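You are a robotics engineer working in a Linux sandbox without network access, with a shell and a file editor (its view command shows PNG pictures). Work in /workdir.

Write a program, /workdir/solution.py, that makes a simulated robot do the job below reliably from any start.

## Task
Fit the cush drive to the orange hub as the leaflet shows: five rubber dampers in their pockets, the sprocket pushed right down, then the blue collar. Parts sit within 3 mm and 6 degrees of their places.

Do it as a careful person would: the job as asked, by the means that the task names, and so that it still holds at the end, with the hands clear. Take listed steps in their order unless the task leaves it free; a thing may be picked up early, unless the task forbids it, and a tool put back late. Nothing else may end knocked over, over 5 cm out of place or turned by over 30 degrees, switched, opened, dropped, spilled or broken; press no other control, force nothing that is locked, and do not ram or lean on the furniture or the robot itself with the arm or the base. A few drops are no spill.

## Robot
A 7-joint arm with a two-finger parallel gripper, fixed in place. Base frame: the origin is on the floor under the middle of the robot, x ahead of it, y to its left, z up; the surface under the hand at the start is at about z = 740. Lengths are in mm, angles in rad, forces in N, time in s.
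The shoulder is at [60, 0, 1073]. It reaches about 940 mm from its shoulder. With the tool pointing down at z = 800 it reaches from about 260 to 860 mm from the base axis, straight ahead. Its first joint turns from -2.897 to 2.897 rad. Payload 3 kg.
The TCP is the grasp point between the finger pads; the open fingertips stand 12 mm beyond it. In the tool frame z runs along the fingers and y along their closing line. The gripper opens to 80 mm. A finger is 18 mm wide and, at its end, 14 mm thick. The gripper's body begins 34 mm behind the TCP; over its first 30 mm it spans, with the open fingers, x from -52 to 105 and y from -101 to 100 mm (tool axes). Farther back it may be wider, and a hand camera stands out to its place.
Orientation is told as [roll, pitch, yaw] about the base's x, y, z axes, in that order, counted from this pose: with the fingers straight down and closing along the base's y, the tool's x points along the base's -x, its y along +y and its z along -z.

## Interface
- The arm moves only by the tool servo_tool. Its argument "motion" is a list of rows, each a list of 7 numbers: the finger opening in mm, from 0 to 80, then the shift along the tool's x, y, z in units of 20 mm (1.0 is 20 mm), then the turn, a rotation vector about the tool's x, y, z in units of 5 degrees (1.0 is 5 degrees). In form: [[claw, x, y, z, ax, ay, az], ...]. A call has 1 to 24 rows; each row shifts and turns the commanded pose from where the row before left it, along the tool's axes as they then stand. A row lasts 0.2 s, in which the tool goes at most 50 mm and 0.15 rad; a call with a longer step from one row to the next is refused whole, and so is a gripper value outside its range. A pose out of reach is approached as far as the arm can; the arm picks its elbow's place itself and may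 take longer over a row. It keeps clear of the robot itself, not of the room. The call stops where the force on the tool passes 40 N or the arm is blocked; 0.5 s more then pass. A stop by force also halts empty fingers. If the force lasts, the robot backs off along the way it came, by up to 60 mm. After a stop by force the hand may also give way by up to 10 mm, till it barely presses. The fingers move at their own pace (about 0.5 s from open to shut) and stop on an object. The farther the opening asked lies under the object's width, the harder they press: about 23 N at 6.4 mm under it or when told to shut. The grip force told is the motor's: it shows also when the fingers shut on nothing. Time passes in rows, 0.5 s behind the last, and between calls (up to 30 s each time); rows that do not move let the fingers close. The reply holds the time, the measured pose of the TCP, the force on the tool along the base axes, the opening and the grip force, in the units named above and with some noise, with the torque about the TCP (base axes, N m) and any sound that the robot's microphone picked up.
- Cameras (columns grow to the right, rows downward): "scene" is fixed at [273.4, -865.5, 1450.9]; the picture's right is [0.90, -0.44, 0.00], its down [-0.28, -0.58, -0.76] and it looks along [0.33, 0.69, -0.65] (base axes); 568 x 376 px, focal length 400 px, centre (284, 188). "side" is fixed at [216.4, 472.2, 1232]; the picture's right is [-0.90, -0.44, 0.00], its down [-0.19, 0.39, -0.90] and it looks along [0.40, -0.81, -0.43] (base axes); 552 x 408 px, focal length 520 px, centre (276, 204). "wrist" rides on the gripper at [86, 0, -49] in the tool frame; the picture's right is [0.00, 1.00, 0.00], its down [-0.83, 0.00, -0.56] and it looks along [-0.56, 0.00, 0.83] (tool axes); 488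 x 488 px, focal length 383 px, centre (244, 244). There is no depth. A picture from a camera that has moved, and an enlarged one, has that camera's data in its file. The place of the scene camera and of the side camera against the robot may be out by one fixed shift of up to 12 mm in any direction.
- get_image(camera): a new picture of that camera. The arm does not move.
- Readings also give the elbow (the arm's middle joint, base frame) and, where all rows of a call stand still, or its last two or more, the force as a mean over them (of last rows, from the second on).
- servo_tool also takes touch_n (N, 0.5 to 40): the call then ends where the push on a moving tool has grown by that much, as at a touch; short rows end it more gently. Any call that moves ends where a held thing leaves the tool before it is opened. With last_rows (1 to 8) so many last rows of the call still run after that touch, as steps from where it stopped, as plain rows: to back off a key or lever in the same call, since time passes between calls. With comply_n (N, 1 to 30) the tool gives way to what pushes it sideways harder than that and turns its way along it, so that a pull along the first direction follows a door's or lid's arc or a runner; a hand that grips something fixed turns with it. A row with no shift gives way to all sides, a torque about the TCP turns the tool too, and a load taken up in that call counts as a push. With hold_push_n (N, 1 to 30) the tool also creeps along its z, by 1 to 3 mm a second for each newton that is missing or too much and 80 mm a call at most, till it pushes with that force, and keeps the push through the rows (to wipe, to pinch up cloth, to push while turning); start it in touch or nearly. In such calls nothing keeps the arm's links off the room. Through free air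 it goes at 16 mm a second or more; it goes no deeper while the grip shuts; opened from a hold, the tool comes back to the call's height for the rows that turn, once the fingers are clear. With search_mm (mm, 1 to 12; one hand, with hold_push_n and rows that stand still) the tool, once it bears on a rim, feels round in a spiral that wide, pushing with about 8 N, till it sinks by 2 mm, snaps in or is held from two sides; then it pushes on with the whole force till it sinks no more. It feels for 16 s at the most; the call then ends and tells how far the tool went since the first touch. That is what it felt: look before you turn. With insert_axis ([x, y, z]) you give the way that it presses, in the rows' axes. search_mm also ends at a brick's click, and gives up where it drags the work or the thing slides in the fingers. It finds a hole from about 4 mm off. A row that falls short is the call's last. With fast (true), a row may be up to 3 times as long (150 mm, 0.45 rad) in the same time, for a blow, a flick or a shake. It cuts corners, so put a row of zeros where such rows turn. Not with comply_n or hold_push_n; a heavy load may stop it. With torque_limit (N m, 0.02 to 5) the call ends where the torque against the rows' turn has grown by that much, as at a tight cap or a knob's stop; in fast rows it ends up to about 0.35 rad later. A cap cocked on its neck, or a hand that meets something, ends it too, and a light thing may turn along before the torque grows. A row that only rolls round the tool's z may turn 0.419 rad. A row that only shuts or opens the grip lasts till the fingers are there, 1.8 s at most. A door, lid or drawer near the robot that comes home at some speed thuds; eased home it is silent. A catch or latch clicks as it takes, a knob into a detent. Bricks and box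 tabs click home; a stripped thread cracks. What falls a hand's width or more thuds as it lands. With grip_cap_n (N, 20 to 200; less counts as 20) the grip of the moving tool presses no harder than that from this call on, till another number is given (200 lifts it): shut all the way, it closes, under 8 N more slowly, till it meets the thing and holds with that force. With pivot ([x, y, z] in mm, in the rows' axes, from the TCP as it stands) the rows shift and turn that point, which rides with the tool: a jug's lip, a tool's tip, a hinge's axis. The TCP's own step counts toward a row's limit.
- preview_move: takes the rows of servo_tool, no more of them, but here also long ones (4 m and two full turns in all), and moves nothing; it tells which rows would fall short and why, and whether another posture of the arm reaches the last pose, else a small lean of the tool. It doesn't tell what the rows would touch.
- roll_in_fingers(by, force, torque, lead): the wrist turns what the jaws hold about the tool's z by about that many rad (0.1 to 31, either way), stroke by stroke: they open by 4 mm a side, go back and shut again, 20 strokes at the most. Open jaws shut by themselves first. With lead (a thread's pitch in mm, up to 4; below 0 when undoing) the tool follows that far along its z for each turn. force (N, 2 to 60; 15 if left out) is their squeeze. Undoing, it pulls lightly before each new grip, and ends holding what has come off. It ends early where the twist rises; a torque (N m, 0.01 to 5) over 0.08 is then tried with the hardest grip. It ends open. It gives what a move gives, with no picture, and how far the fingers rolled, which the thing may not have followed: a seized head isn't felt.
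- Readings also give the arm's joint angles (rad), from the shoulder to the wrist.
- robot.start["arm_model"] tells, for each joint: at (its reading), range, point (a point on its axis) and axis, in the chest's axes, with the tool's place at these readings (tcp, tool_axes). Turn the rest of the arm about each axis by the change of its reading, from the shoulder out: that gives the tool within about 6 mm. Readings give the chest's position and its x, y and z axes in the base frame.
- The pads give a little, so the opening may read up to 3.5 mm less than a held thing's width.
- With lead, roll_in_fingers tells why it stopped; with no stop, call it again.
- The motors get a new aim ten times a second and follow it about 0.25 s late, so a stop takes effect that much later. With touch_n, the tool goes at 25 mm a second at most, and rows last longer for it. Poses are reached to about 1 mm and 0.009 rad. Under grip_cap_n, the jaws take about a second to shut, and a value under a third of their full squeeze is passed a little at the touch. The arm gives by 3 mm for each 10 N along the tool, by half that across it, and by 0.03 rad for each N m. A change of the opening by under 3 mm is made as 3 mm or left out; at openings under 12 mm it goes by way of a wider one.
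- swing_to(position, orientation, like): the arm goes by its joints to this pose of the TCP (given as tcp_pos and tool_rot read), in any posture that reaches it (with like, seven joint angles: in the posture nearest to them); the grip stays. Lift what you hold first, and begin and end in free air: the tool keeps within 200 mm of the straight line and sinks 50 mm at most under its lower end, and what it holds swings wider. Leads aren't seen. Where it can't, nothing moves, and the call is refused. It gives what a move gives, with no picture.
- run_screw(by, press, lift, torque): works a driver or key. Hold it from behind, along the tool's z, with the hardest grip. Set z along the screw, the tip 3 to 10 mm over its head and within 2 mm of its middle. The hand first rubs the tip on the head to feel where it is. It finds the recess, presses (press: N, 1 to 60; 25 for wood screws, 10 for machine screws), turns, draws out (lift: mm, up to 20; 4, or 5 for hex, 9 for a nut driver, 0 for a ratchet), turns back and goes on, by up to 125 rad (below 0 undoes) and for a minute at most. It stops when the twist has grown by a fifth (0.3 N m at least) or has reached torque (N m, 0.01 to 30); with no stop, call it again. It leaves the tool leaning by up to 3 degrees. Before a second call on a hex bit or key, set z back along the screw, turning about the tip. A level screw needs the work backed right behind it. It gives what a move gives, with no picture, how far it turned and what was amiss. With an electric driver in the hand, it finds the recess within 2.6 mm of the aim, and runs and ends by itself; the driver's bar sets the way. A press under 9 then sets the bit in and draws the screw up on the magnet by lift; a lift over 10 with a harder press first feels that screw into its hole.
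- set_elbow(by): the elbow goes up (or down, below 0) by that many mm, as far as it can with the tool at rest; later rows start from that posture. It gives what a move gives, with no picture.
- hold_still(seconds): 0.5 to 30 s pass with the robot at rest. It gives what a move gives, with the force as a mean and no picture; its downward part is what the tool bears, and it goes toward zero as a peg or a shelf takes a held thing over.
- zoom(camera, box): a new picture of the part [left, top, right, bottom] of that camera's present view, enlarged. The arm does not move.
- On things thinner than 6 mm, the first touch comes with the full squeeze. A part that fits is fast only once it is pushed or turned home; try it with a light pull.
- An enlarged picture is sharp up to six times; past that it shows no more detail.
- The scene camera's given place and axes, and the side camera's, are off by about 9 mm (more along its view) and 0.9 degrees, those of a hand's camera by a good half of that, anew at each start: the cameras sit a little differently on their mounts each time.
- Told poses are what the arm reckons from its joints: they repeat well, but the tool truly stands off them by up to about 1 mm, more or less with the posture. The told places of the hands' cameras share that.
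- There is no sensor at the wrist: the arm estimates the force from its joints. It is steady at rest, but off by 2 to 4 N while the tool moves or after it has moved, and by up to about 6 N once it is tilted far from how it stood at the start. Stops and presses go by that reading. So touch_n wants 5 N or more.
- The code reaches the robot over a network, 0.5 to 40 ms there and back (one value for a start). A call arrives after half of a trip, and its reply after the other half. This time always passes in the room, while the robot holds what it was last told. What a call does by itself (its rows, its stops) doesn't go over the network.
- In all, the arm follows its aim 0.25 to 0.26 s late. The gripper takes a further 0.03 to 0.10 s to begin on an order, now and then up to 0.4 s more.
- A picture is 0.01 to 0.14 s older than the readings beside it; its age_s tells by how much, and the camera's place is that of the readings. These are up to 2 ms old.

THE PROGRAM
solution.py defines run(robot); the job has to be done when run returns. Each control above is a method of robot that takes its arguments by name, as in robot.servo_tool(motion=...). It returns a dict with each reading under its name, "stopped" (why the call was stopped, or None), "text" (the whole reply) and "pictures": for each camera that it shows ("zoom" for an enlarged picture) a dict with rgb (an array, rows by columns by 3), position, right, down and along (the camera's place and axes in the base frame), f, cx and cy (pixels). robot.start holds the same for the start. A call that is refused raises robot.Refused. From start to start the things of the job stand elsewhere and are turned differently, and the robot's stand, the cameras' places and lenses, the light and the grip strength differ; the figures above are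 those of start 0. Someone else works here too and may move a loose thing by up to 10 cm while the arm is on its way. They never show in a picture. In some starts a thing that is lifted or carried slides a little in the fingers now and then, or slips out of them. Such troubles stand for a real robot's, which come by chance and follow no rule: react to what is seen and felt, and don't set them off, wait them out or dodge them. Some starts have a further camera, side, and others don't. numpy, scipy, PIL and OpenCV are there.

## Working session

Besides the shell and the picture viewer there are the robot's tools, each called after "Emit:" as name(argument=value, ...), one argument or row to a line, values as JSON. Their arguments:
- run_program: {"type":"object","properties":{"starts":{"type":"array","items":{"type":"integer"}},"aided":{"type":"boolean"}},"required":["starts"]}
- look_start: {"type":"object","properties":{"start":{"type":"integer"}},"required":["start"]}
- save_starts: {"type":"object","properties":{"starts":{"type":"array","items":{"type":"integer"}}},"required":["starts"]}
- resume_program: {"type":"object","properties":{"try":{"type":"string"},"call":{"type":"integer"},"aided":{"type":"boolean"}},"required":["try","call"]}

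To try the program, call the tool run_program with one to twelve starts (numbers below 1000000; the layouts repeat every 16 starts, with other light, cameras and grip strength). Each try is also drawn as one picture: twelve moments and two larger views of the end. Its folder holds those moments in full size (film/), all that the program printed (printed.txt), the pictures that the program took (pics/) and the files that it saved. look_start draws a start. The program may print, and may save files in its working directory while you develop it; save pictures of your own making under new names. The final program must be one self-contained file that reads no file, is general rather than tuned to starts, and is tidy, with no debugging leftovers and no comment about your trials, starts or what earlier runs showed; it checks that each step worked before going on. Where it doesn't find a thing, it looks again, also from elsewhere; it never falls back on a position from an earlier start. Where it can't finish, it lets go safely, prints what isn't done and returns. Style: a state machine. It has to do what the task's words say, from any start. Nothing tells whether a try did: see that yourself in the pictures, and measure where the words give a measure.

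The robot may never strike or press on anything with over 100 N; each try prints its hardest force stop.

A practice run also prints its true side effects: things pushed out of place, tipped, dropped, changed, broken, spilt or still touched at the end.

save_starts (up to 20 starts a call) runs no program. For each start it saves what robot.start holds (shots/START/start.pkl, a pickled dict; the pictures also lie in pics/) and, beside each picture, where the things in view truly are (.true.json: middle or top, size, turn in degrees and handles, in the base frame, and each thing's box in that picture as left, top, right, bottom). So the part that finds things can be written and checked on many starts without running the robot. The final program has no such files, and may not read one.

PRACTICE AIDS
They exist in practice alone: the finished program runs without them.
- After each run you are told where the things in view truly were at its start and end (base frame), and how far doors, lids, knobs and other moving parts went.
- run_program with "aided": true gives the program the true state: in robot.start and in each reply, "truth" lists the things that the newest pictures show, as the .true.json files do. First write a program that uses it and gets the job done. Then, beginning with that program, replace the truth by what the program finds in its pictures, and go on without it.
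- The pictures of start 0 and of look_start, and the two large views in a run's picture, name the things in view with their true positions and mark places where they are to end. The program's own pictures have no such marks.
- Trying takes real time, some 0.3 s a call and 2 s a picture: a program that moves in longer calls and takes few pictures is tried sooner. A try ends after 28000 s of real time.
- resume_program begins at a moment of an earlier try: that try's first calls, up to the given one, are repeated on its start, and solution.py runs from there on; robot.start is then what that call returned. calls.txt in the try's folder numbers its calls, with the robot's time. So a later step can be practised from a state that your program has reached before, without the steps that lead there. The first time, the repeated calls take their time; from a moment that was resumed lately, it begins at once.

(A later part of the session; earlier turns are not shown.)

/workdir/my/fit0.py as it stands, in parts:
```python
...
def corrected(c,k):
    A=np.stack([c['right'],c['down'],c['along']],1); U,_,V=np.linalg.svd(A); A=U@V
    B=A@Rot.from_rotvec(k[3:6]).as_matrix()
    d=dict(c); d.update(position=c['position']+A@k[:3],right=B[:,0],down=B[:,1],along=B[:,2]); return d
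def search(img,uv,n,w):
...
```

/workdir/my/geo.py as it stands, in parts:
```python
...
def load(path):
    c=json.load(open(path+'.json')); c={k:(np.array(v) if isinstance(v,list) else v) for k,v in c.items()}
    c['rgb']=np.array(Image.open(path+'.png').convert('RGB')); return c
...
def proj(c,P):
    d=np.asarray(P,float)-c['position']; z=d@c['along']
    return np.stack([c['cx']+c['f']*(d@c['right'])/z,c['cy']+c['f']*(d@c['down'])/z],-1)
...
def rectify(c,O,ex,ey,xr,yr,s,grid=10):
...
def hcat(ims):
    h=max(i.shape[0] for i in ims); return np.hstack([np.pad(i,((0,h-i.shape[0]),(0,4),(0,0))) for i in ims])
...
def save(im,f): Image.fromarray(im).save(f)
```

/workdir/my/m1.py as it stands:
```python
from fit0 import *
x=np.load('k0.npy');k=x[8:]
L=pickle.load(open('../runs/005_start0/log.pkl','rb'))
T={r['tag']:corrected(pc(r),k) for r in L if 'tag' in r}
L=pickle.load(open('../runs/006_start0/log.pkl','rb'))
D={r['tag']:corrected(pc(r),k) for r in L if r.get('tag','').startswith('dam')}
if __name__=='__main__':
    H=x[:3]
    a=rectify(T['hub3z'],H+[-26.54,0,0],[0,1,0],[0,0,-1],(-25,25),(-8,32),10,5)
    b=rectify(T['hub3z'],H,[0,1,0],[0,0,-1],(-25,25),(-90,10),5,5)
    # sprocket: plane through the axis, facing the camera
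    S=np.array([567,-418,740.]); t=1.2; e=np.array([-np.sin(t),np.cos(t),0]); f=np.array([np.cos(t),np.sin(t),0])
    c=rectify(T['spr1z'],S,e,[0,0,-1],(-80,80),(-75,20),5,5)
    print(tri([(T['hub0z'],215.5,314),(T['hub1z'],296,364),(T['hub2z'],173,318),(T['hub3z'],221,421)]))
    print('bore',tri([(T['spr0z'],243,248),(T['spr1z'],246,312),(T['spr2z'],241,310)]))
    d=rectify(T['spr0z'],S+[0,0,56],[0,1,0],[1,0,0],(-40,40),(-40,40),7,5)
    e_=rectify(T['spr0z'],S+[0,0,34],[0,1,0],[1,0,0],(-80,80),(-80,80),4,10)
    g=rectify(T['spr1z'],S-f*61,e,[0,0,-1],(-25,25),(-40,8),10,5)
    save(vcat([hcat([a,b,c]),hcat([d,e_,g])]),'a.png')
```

View /workdir/my/a.png

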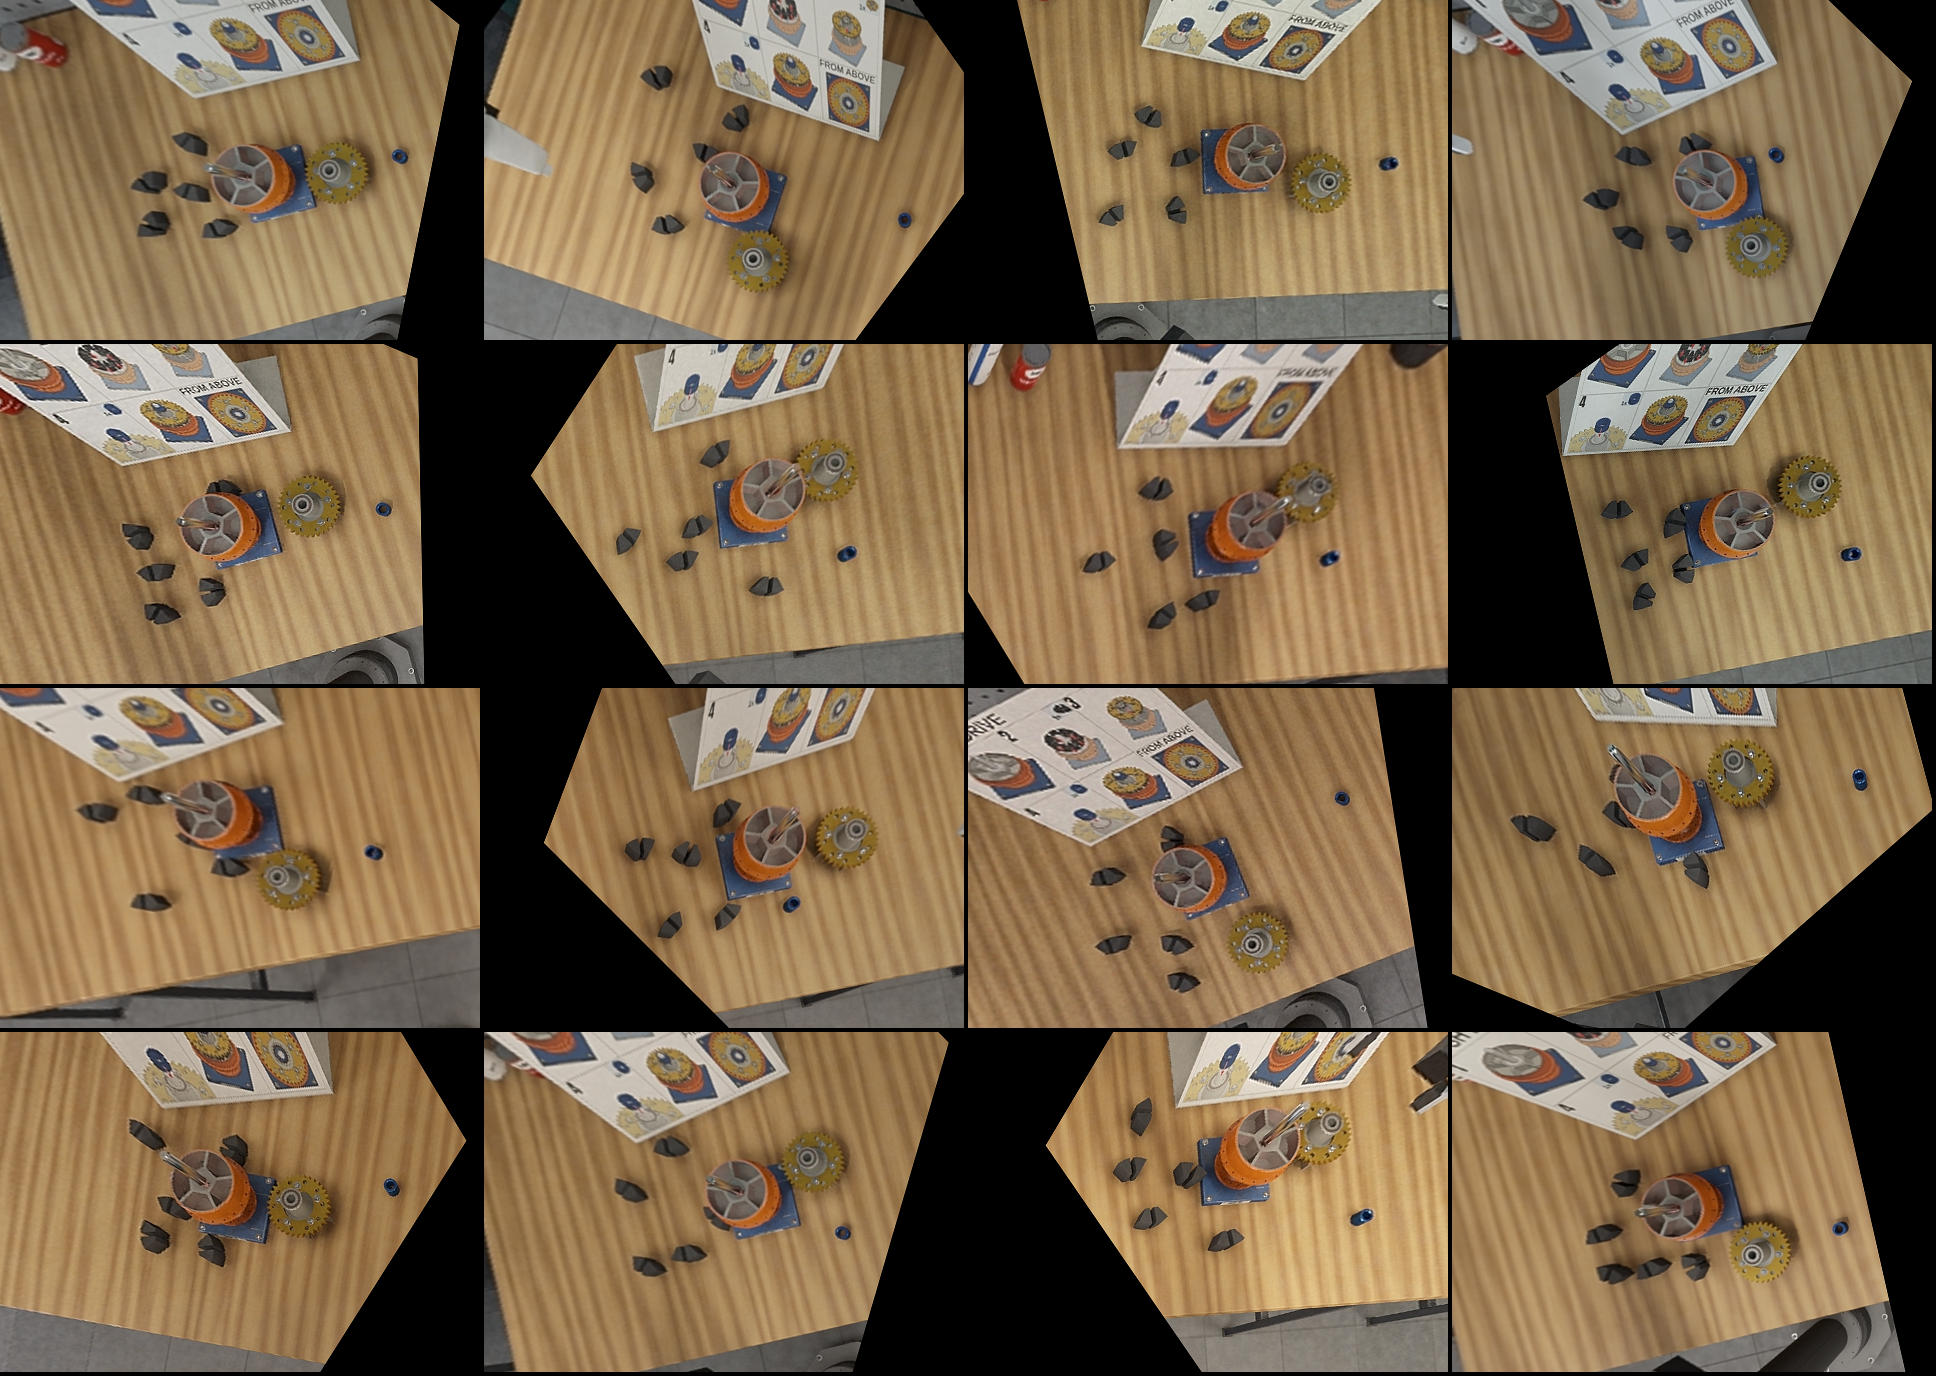

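View /workdir/my/b.png

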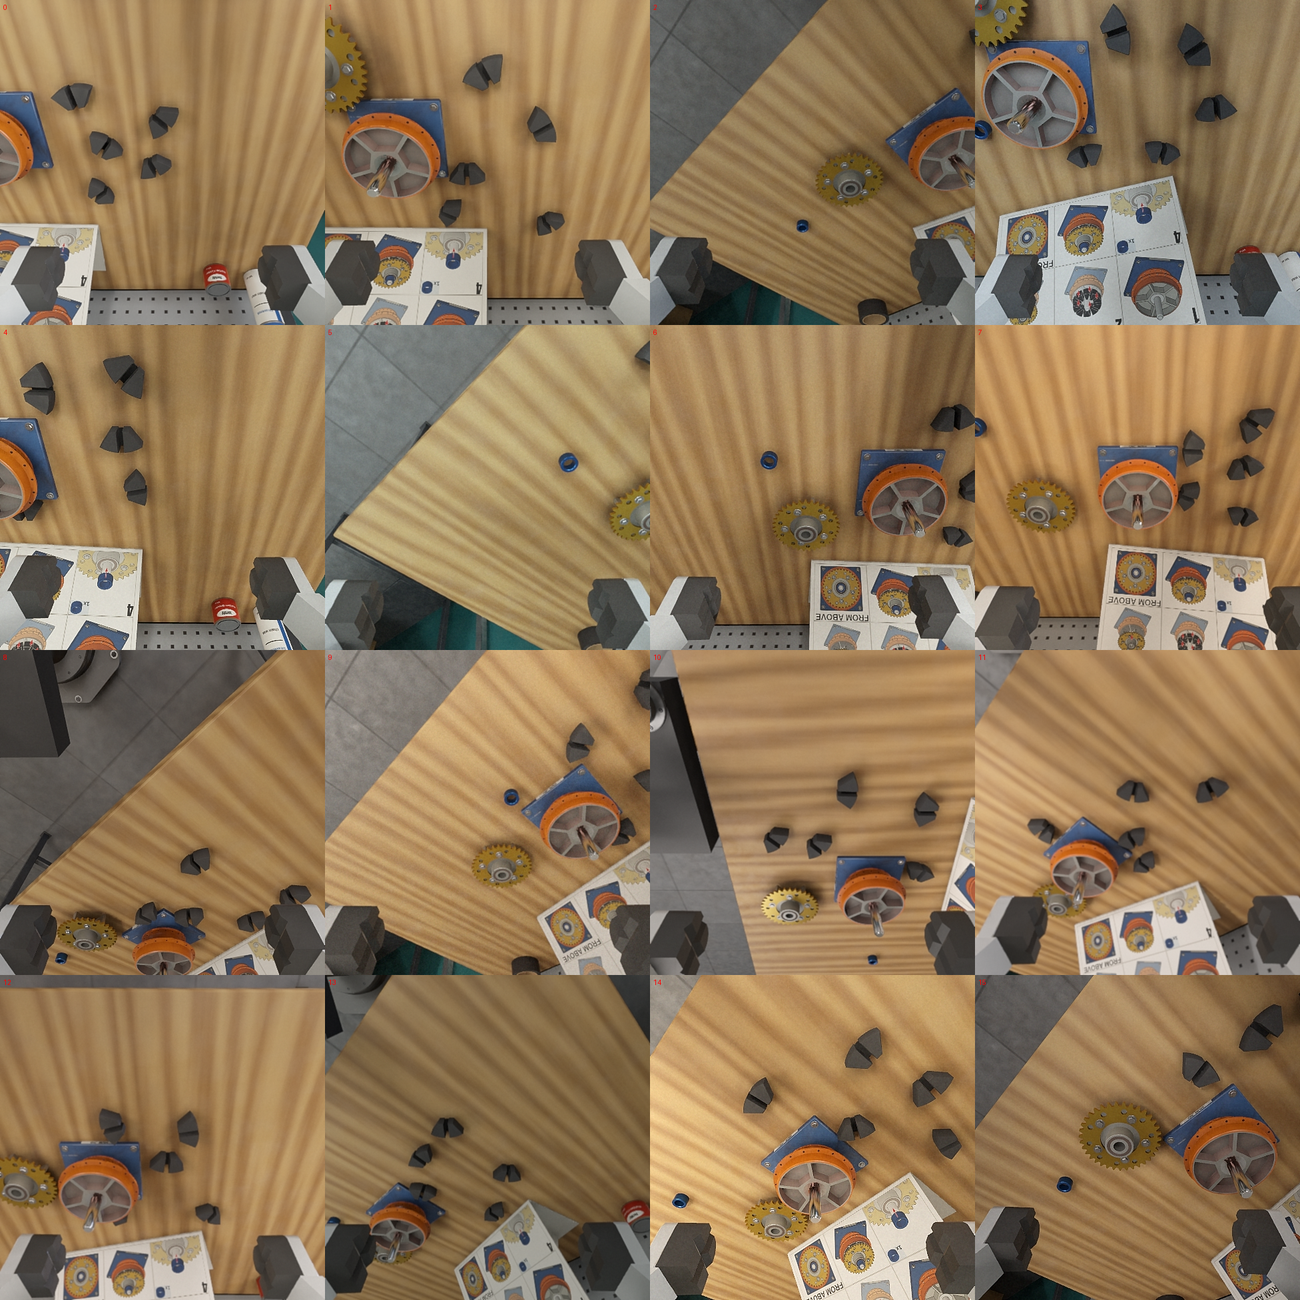

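```bash
cd /workdir/my; cat > m3.py <<'EOF'
from m1 import *
H=x[:3]
def onz(c,u,v,z): d=ray(c,u,v); return c['position']+d*(z-c['position'][2])/d[2]
lf=T['leaf']; sd=load('../runs/003_start0/pics/001_zoom'); sc=load('../runs/003_start0/pics/000_scene')
print('foot',onz(lf,47/1.1,99/1.1,743),onz(lf,493/1.1,107/1.1,743))
print('side foot',onz(sd,237/1.2,468/1.2,741),onz(sd,531/1.2,288/1.2,741),onz(sd,68/1.2,417/1.2,741))
print('top',tri([(sd,30/1.2,112/1.2),(sc,410,71)]),tri([(sd,405/1.2,17/1.2),(sc,550,159)]))
print('bot',tri([(sd,237/1.2,468/1.2),(sc,351,165)]),tri([(sd,531/1.2,288/1.2),(sc,451,270)]))
def circle_fit(views,centre,r,z,ang,w=(6,3,2),fixz=False):
    p=np.array([r,z],float)
    for ww in w:
        obs=[]
        for c,a in zip(views,ang):
            a=np.radians(a);img=gaussian_filter(c['rgb'].astype(float),(0.7,0.7,0))
            f=lambda p,a=a:centre+np.stack([p[0]*np.cos(a),p[0]*np.sin(a),p[1]+0*a],1)
            u=proj(c,f(p));t=proj(c,f(p,a+1e-3))-u;t/=np.linalg.norm(t,axis=1)[:,None];n=np.stack([t[:,1],-t[:,0]],1)
            off,g=search(img,u,n,ww);obs.append((c,f,u+off[:,None]*n,n))
        s=least_squares(lambda p:np.concatenate([((proj(c,f(p))-o)*n).sum(1) for c,f,o,n in obs]+[[(p[1]-z)*(100 if fixz else 0.01)]]),p,loss='cauchy',f_scale=.5);p=s.x
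    return np.round(p,2),round(np.median(abs(s.fun)),2)
A=np.linspace(-75,75,40)
print('flange',circle_fit([T['hub3z'],T['hub4z'],T['hub1z'],T['hub2z']],H,79,-21,[A+180,A+42,A+111,A+249]))
S=np.array([568.05,-418.5,740.4]); F=np.linspace(0,360,60)
V=[T['spr0z'],T['spr1z'],T['spr2z'],corrected(load('../runs/003_start0/pics/017_wrist'),k)]
for r in (10.3,16,21.5): print('ring',circle_fit(V,S,r,56,[F]*4,(3,2,2)))
print('gear hole',circle_fit(V,S,35.5,34,[F,A+249,A+197,A+180],(4,3,2)))
for nm,R,a0,n,r,z in (('washer',47.5,-3,5,8.3,35.5),('hole',57,15,10,4.9,34)):
    out=[]
    for i in range(n):
        a=np.radians(a0+360/n*i); c0=S+[R*np.cos(a),R*np.sin(a),0]
        out.append(circle_fit([V[0],V[3]],c0,r,z,[F,F],(3,2,2))[0])
    print(nm,np.median(out,0))
c=V[0]; th=np.radians(np.arange(0,360,.2))
P=S+np.stack([70*np.cos(th),70*np.sin(th),34+0*th],1); u=proj(c,P)-.5
im=c['rgb'].astype(float); gold=(im[...,1]-im[...,2])/(im.sum(2))-(im[...,0]-im[...,1])/im.sum(2)
v=map_coordinates(gold,[u[:,1],u[:,0]],order=1); Fq=np.fft.rfft(v); n=20+abs(Fq[20:50]).argmax(); print('teeth',n,'phase',np.degrees(-np.angle(Fq[n])/n))
a=rectify(T['hub3z'],H+[0,0,-72],[0,1,0],[1,0,0],(-100,100),(-100,0),4,10)
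b=rectify(V[0],S+[0,0,34],[np.sin(np.radians(3)),np.cos(np.radians(3)),0],[np.cos(np.radians(3)),-np.sin(np.radians(3)),0],(-40,40),(30,80),10,5)
cc=corrected(load('../runs/003_start0/pics/021_wrist'),k)
d=rectify(cc,[578,-563.3,758.4],[0,1,0],[1,0,0],(-25,25),(-30,20),8,5)
save(hcat([a,b,d]),'a.png')
EOF
python3 m3.py
```

```text
foot [ 838.87124423 -523.65696235  743.        ] [ 851.36055014 -103.26445098  743.        ]
side foot [ 856.70845053 -115.95942068  741.        ] [ 837.88369317 -527.85324625  741.        ] [1042.33607453 -116.33972329  741.        ]
top (array([1003.6857063 , -114.57486395, 1005.92319668]), [[-0.5, -0.9], [-0.1, 0.4]]) (array([ 981.36530833, -539.84922783, 1007.50090796]), [[-1.0, -1.7], [-0.6, 1.1]])
bot (array([ 854.73502658, -112.51952596,  745.13575883]), [[-1.6, -1.7], [-0.4, 0.6]]) (array([ 841.61672934, -528.92851062,  742.69344017]), [[-2.2, -2.1], [-1.1, 1.3]])
flange (array([ 79.03, -25.28]), np.float64(0.32))
ring (array([10.2 , 55.92]), np.float64(0.3))
ring (array([15.91, 55.97]), np.float64(0.36))
ring (array([21.39, 55.97]), np.float64(0.36))
gear hole (array([35.95, 34.85]), np.float64(0.33))
washer [ 8.47 34.42]
hole [ 4.975 34.275]
teeth 35 phase -3.720047770920953
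```

View /workdir/my/a.png

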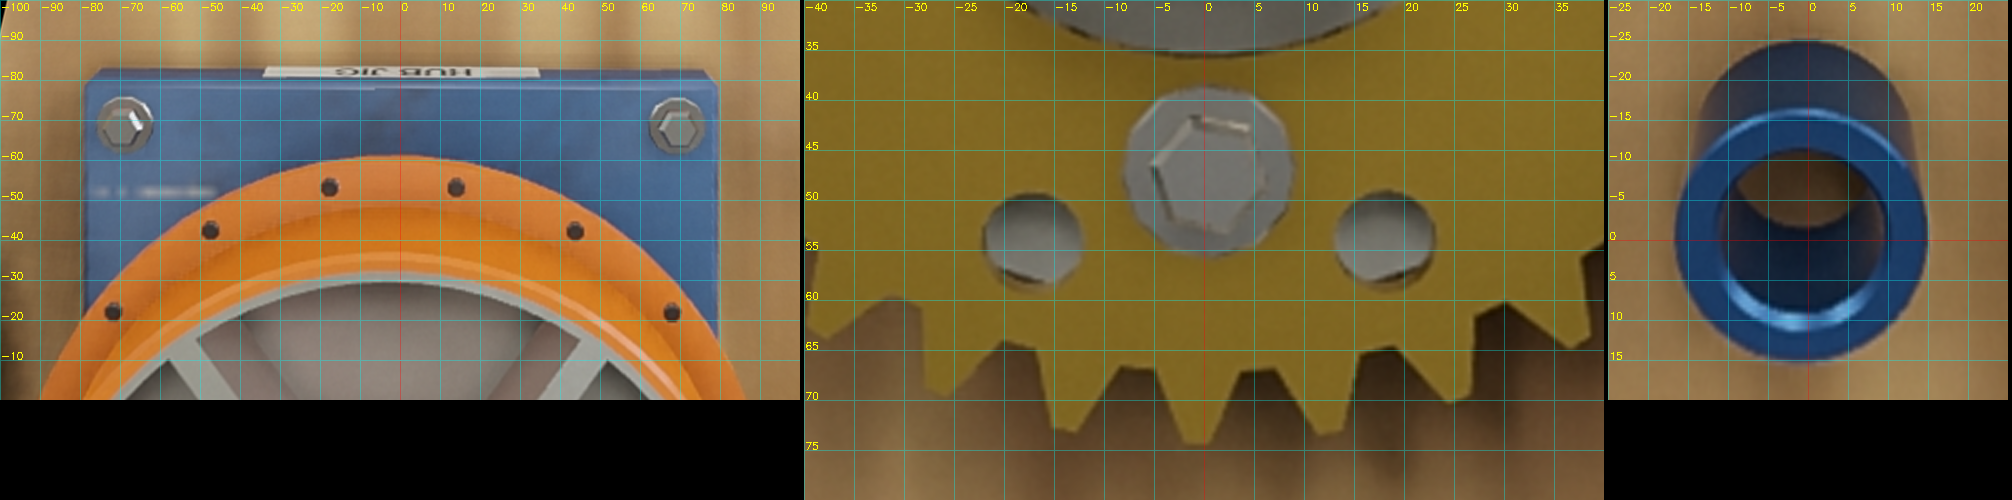

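```bash
cd /workdir/my; cat > col.py <<'EOF'
from geo import *
for cam in ('wrist','scene'):
  for i in range(16):
    r=pickle.load(open(f'../shots/{i}/start.pkl','rb'));c=r['pictures'][cam]
    im=cv2.GaussianBlur(c['rgb'].astype(np.float32),(0,0),0.8)+8
    a=np.log(im[...,0]/im[...,1]);b=np.log(im[...,1]/im[...,2]);v=im.mean(2)-8
    w=(a>0.1)&(a<0.5)&(b>0.25)&(b<0.8)
    th=json.load(open(f'../shots/{i}/pics/000_{cam}.true.json'))['things']
    D=[]
    for t in th:
        if t['name'][0]=='r' and 'box' in t:
            x0,y0,x1,y1=t['box']; s=np.s_[max(y0,0):y1,max(x0,0):x1]; m=v[s]<np.percentile(v[s],45) if v[s].size else None
            if m is not None: D.append(np.stack([a[s][m],b[s][m],v[s][m]],1))
    D=np.vstack(D) if D else np.zeros((1,3))
    g=c['rgb'].astype(np.float32).mean(2); noise=np.median(abs(g-cv2.medianBlur(g,3))[w])
    f=lambda x:np.round(x,2).tolist()
    if cam=='wrist' or i%3==0: print(cam,i,'wood a',f(np.percentile(a[w],[5,50,95]).astype(float)),'b',f(np.percentile(b[w],[5,50,95]).astype(float)),'v',np.percentile(v[w],[5,50,95]).astype(int),'| damper',f(np.median(D,0).astype(float)),f(np.percentile(D,90,axis=0).astype(float)),'noise %.1f'%noise)
EOF
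python3 col.py
```

```text
wrist 0 wood a [0.17, 0.21, 0.26] b [0.33, 0.38, 0.44] v [100 127 151] | damper [0.04, 0.04, 64.75] [0.12, 0.14, 76.38] noise 0.3
wrist 1 wood a [0.17, 0.22, 0.28] b [0.33, 0.39, 0.46] v [ 88 127 155] | damper [0.05, 0.06, 55.48] [0.14, 0.18, 75.3] noise 0.3
wrist 2 wood a [0.15, 0.2, 0.25] b [0.32, 0.38, 0.45] v [ 74 104 126] | damper [0.08, 0.1, 30.89] [0.15, 0.21, 32.59] noise 0.7
wrist 3 wood a [0.13, 0.17, 0.23] b [0.27, 0.32, 0.39] v [ 74 108 132] | damper [-0.04, -0.04, 47.61] [0.07, 0.09, 63.25] noise 1.0
wrist 4 wood a [0.17, 0.22, 0.27] b [0.34, 0.41, 0.46] v [ 94 121 145] | damper [0.03, 0.06, 59.12] [0.14, 0.17, 74.08] noise 0.7
wrist 5 wood a [0.11, 0.14, 0.2] b [0.3, 0.35, 0.42] v [112 141 161] | damper [0.02, 0.08, 66.53] [0.19, 0.32, 72.51] noise 0.7
wrist 6 wood a [0.18, 0.23, 0.3] b [0.32, 0.39, 0.46] v [ 77 117 144] | damper [0.07, 0.06, 36.73] [0.2, 0.24, 50.27] noise 1.0
wrist 7 wood a [0.23, 0.28, 0.34] b [0.39, 0.45, 0.52] v [ 89 128 157] | damper [0.11, 0.11, 49.33] [0.24, 0.27, 62.64] noise 0.3
wrist 8 wood a [0.2, 0.24, 0.29] b [0.36, 0.42, 0.48] v [ 92 115 130] | damper [0.1, 0.09, 47.4] [0.21, 0.24, 56.48] noise 0.3
wrist 9 wood a [0.17, 0.22, 0.29] b [0.32, 0.38, 0.47] v [ 96 139 166] | damper [0.09, 0.08, 56.63] [0.19, 0.21, 75.29] noise 1.0
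wrist 10 wood a [0.19, 0.24, 0.28] b [0.27, 0.36, 0.42] v [105 130 147] | damper [0.08, 0.05, 49.65] [0.2, 0.2, 65.95] noise 0.3
wrist 11 wood a [0.2, 0.25, 0.29] b [0.32, 0.39, 0.44] v [ 99 127 161] | damper [0.09, 0.05, 54.4] [0.22, 0.22, 63.92] noise 0.0
wrist 12 wood a [0.19, 0.24, 0.29] b [0.32, 0.38, 0.45] v [ 92 123 146] | damper [0.09, 0.07, 53.82] [0.2, 0.2, 61.11] noise 0.3
wrist 13 wood a [0.18, 0.21, 0.25] b [0.32, 0.39, 0.44] v [ 77  98 117] | damper [0.04, 0.06, 36.39] [0.18, 0.25, 46.94] noise 0.3
wrist 14 wood a [0.17, 0.23, 0.3] b [0.34, 0.41, 0.5] v [100 143 182] | damper [0.1, 0.11, 60.99] [0.2, 0.24, 75.28] noise 1.0
wrist 15 wood a [0.19, 0.25, 0.3] b [0.31, 0.39, 0.46] v [ 73 111 136] | damper [0.07, 0.04, 43.98] [0.16, 0.16, 59.66] noise 0.7
scene 0 wood a [0.12, 0.17, 0.24] b [0.28, 0.35, 0.43] v [ 82 121 151] | damper [0.04, 0.06, 46.79] [0.18, 0.28, 62.63] noise 0.3
scene 3 wood a [0.12, 0.16, 0.2] b [0.26, 0.3, 0.37] v [ 82 112 131] | damper [-0.02, -0.02, 41.86] [0.14, 0.15, 56.96] noise 0.0
scene 6 wood a [0.2, 0.25, 0.29] b [0.32, 0.38, 0.43] v [ 84 120 143] | damper [0.11, 0.06, 48.86] [0.23, 0.26, 61.11] noise 0.3
scene 9 wood a [0.18, 0.24, 0.3] b [0.32, 0.4, 0.48] v [ 81 119 142] | damper [0.11, 0.09, 45.77] [0.24, 0.29, 57.55] noise 0.3
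scene 12 wood a [0.2, 0.25, 0.32] b [0.34, 0.42, 0.51] v [ 77 114 138] | damper [0.14, 0.14, 38.6] [0.29, 0.35, 50.62] noise 0.7
scene 15 wood a [0.17, 0.22, 0.28] b [0.29, 0.37, 0.46] v [ 80 124 152] | damper [0.13, 0.12, 37.01] [0.27, 0.36, 53.89] noise 0.3
```

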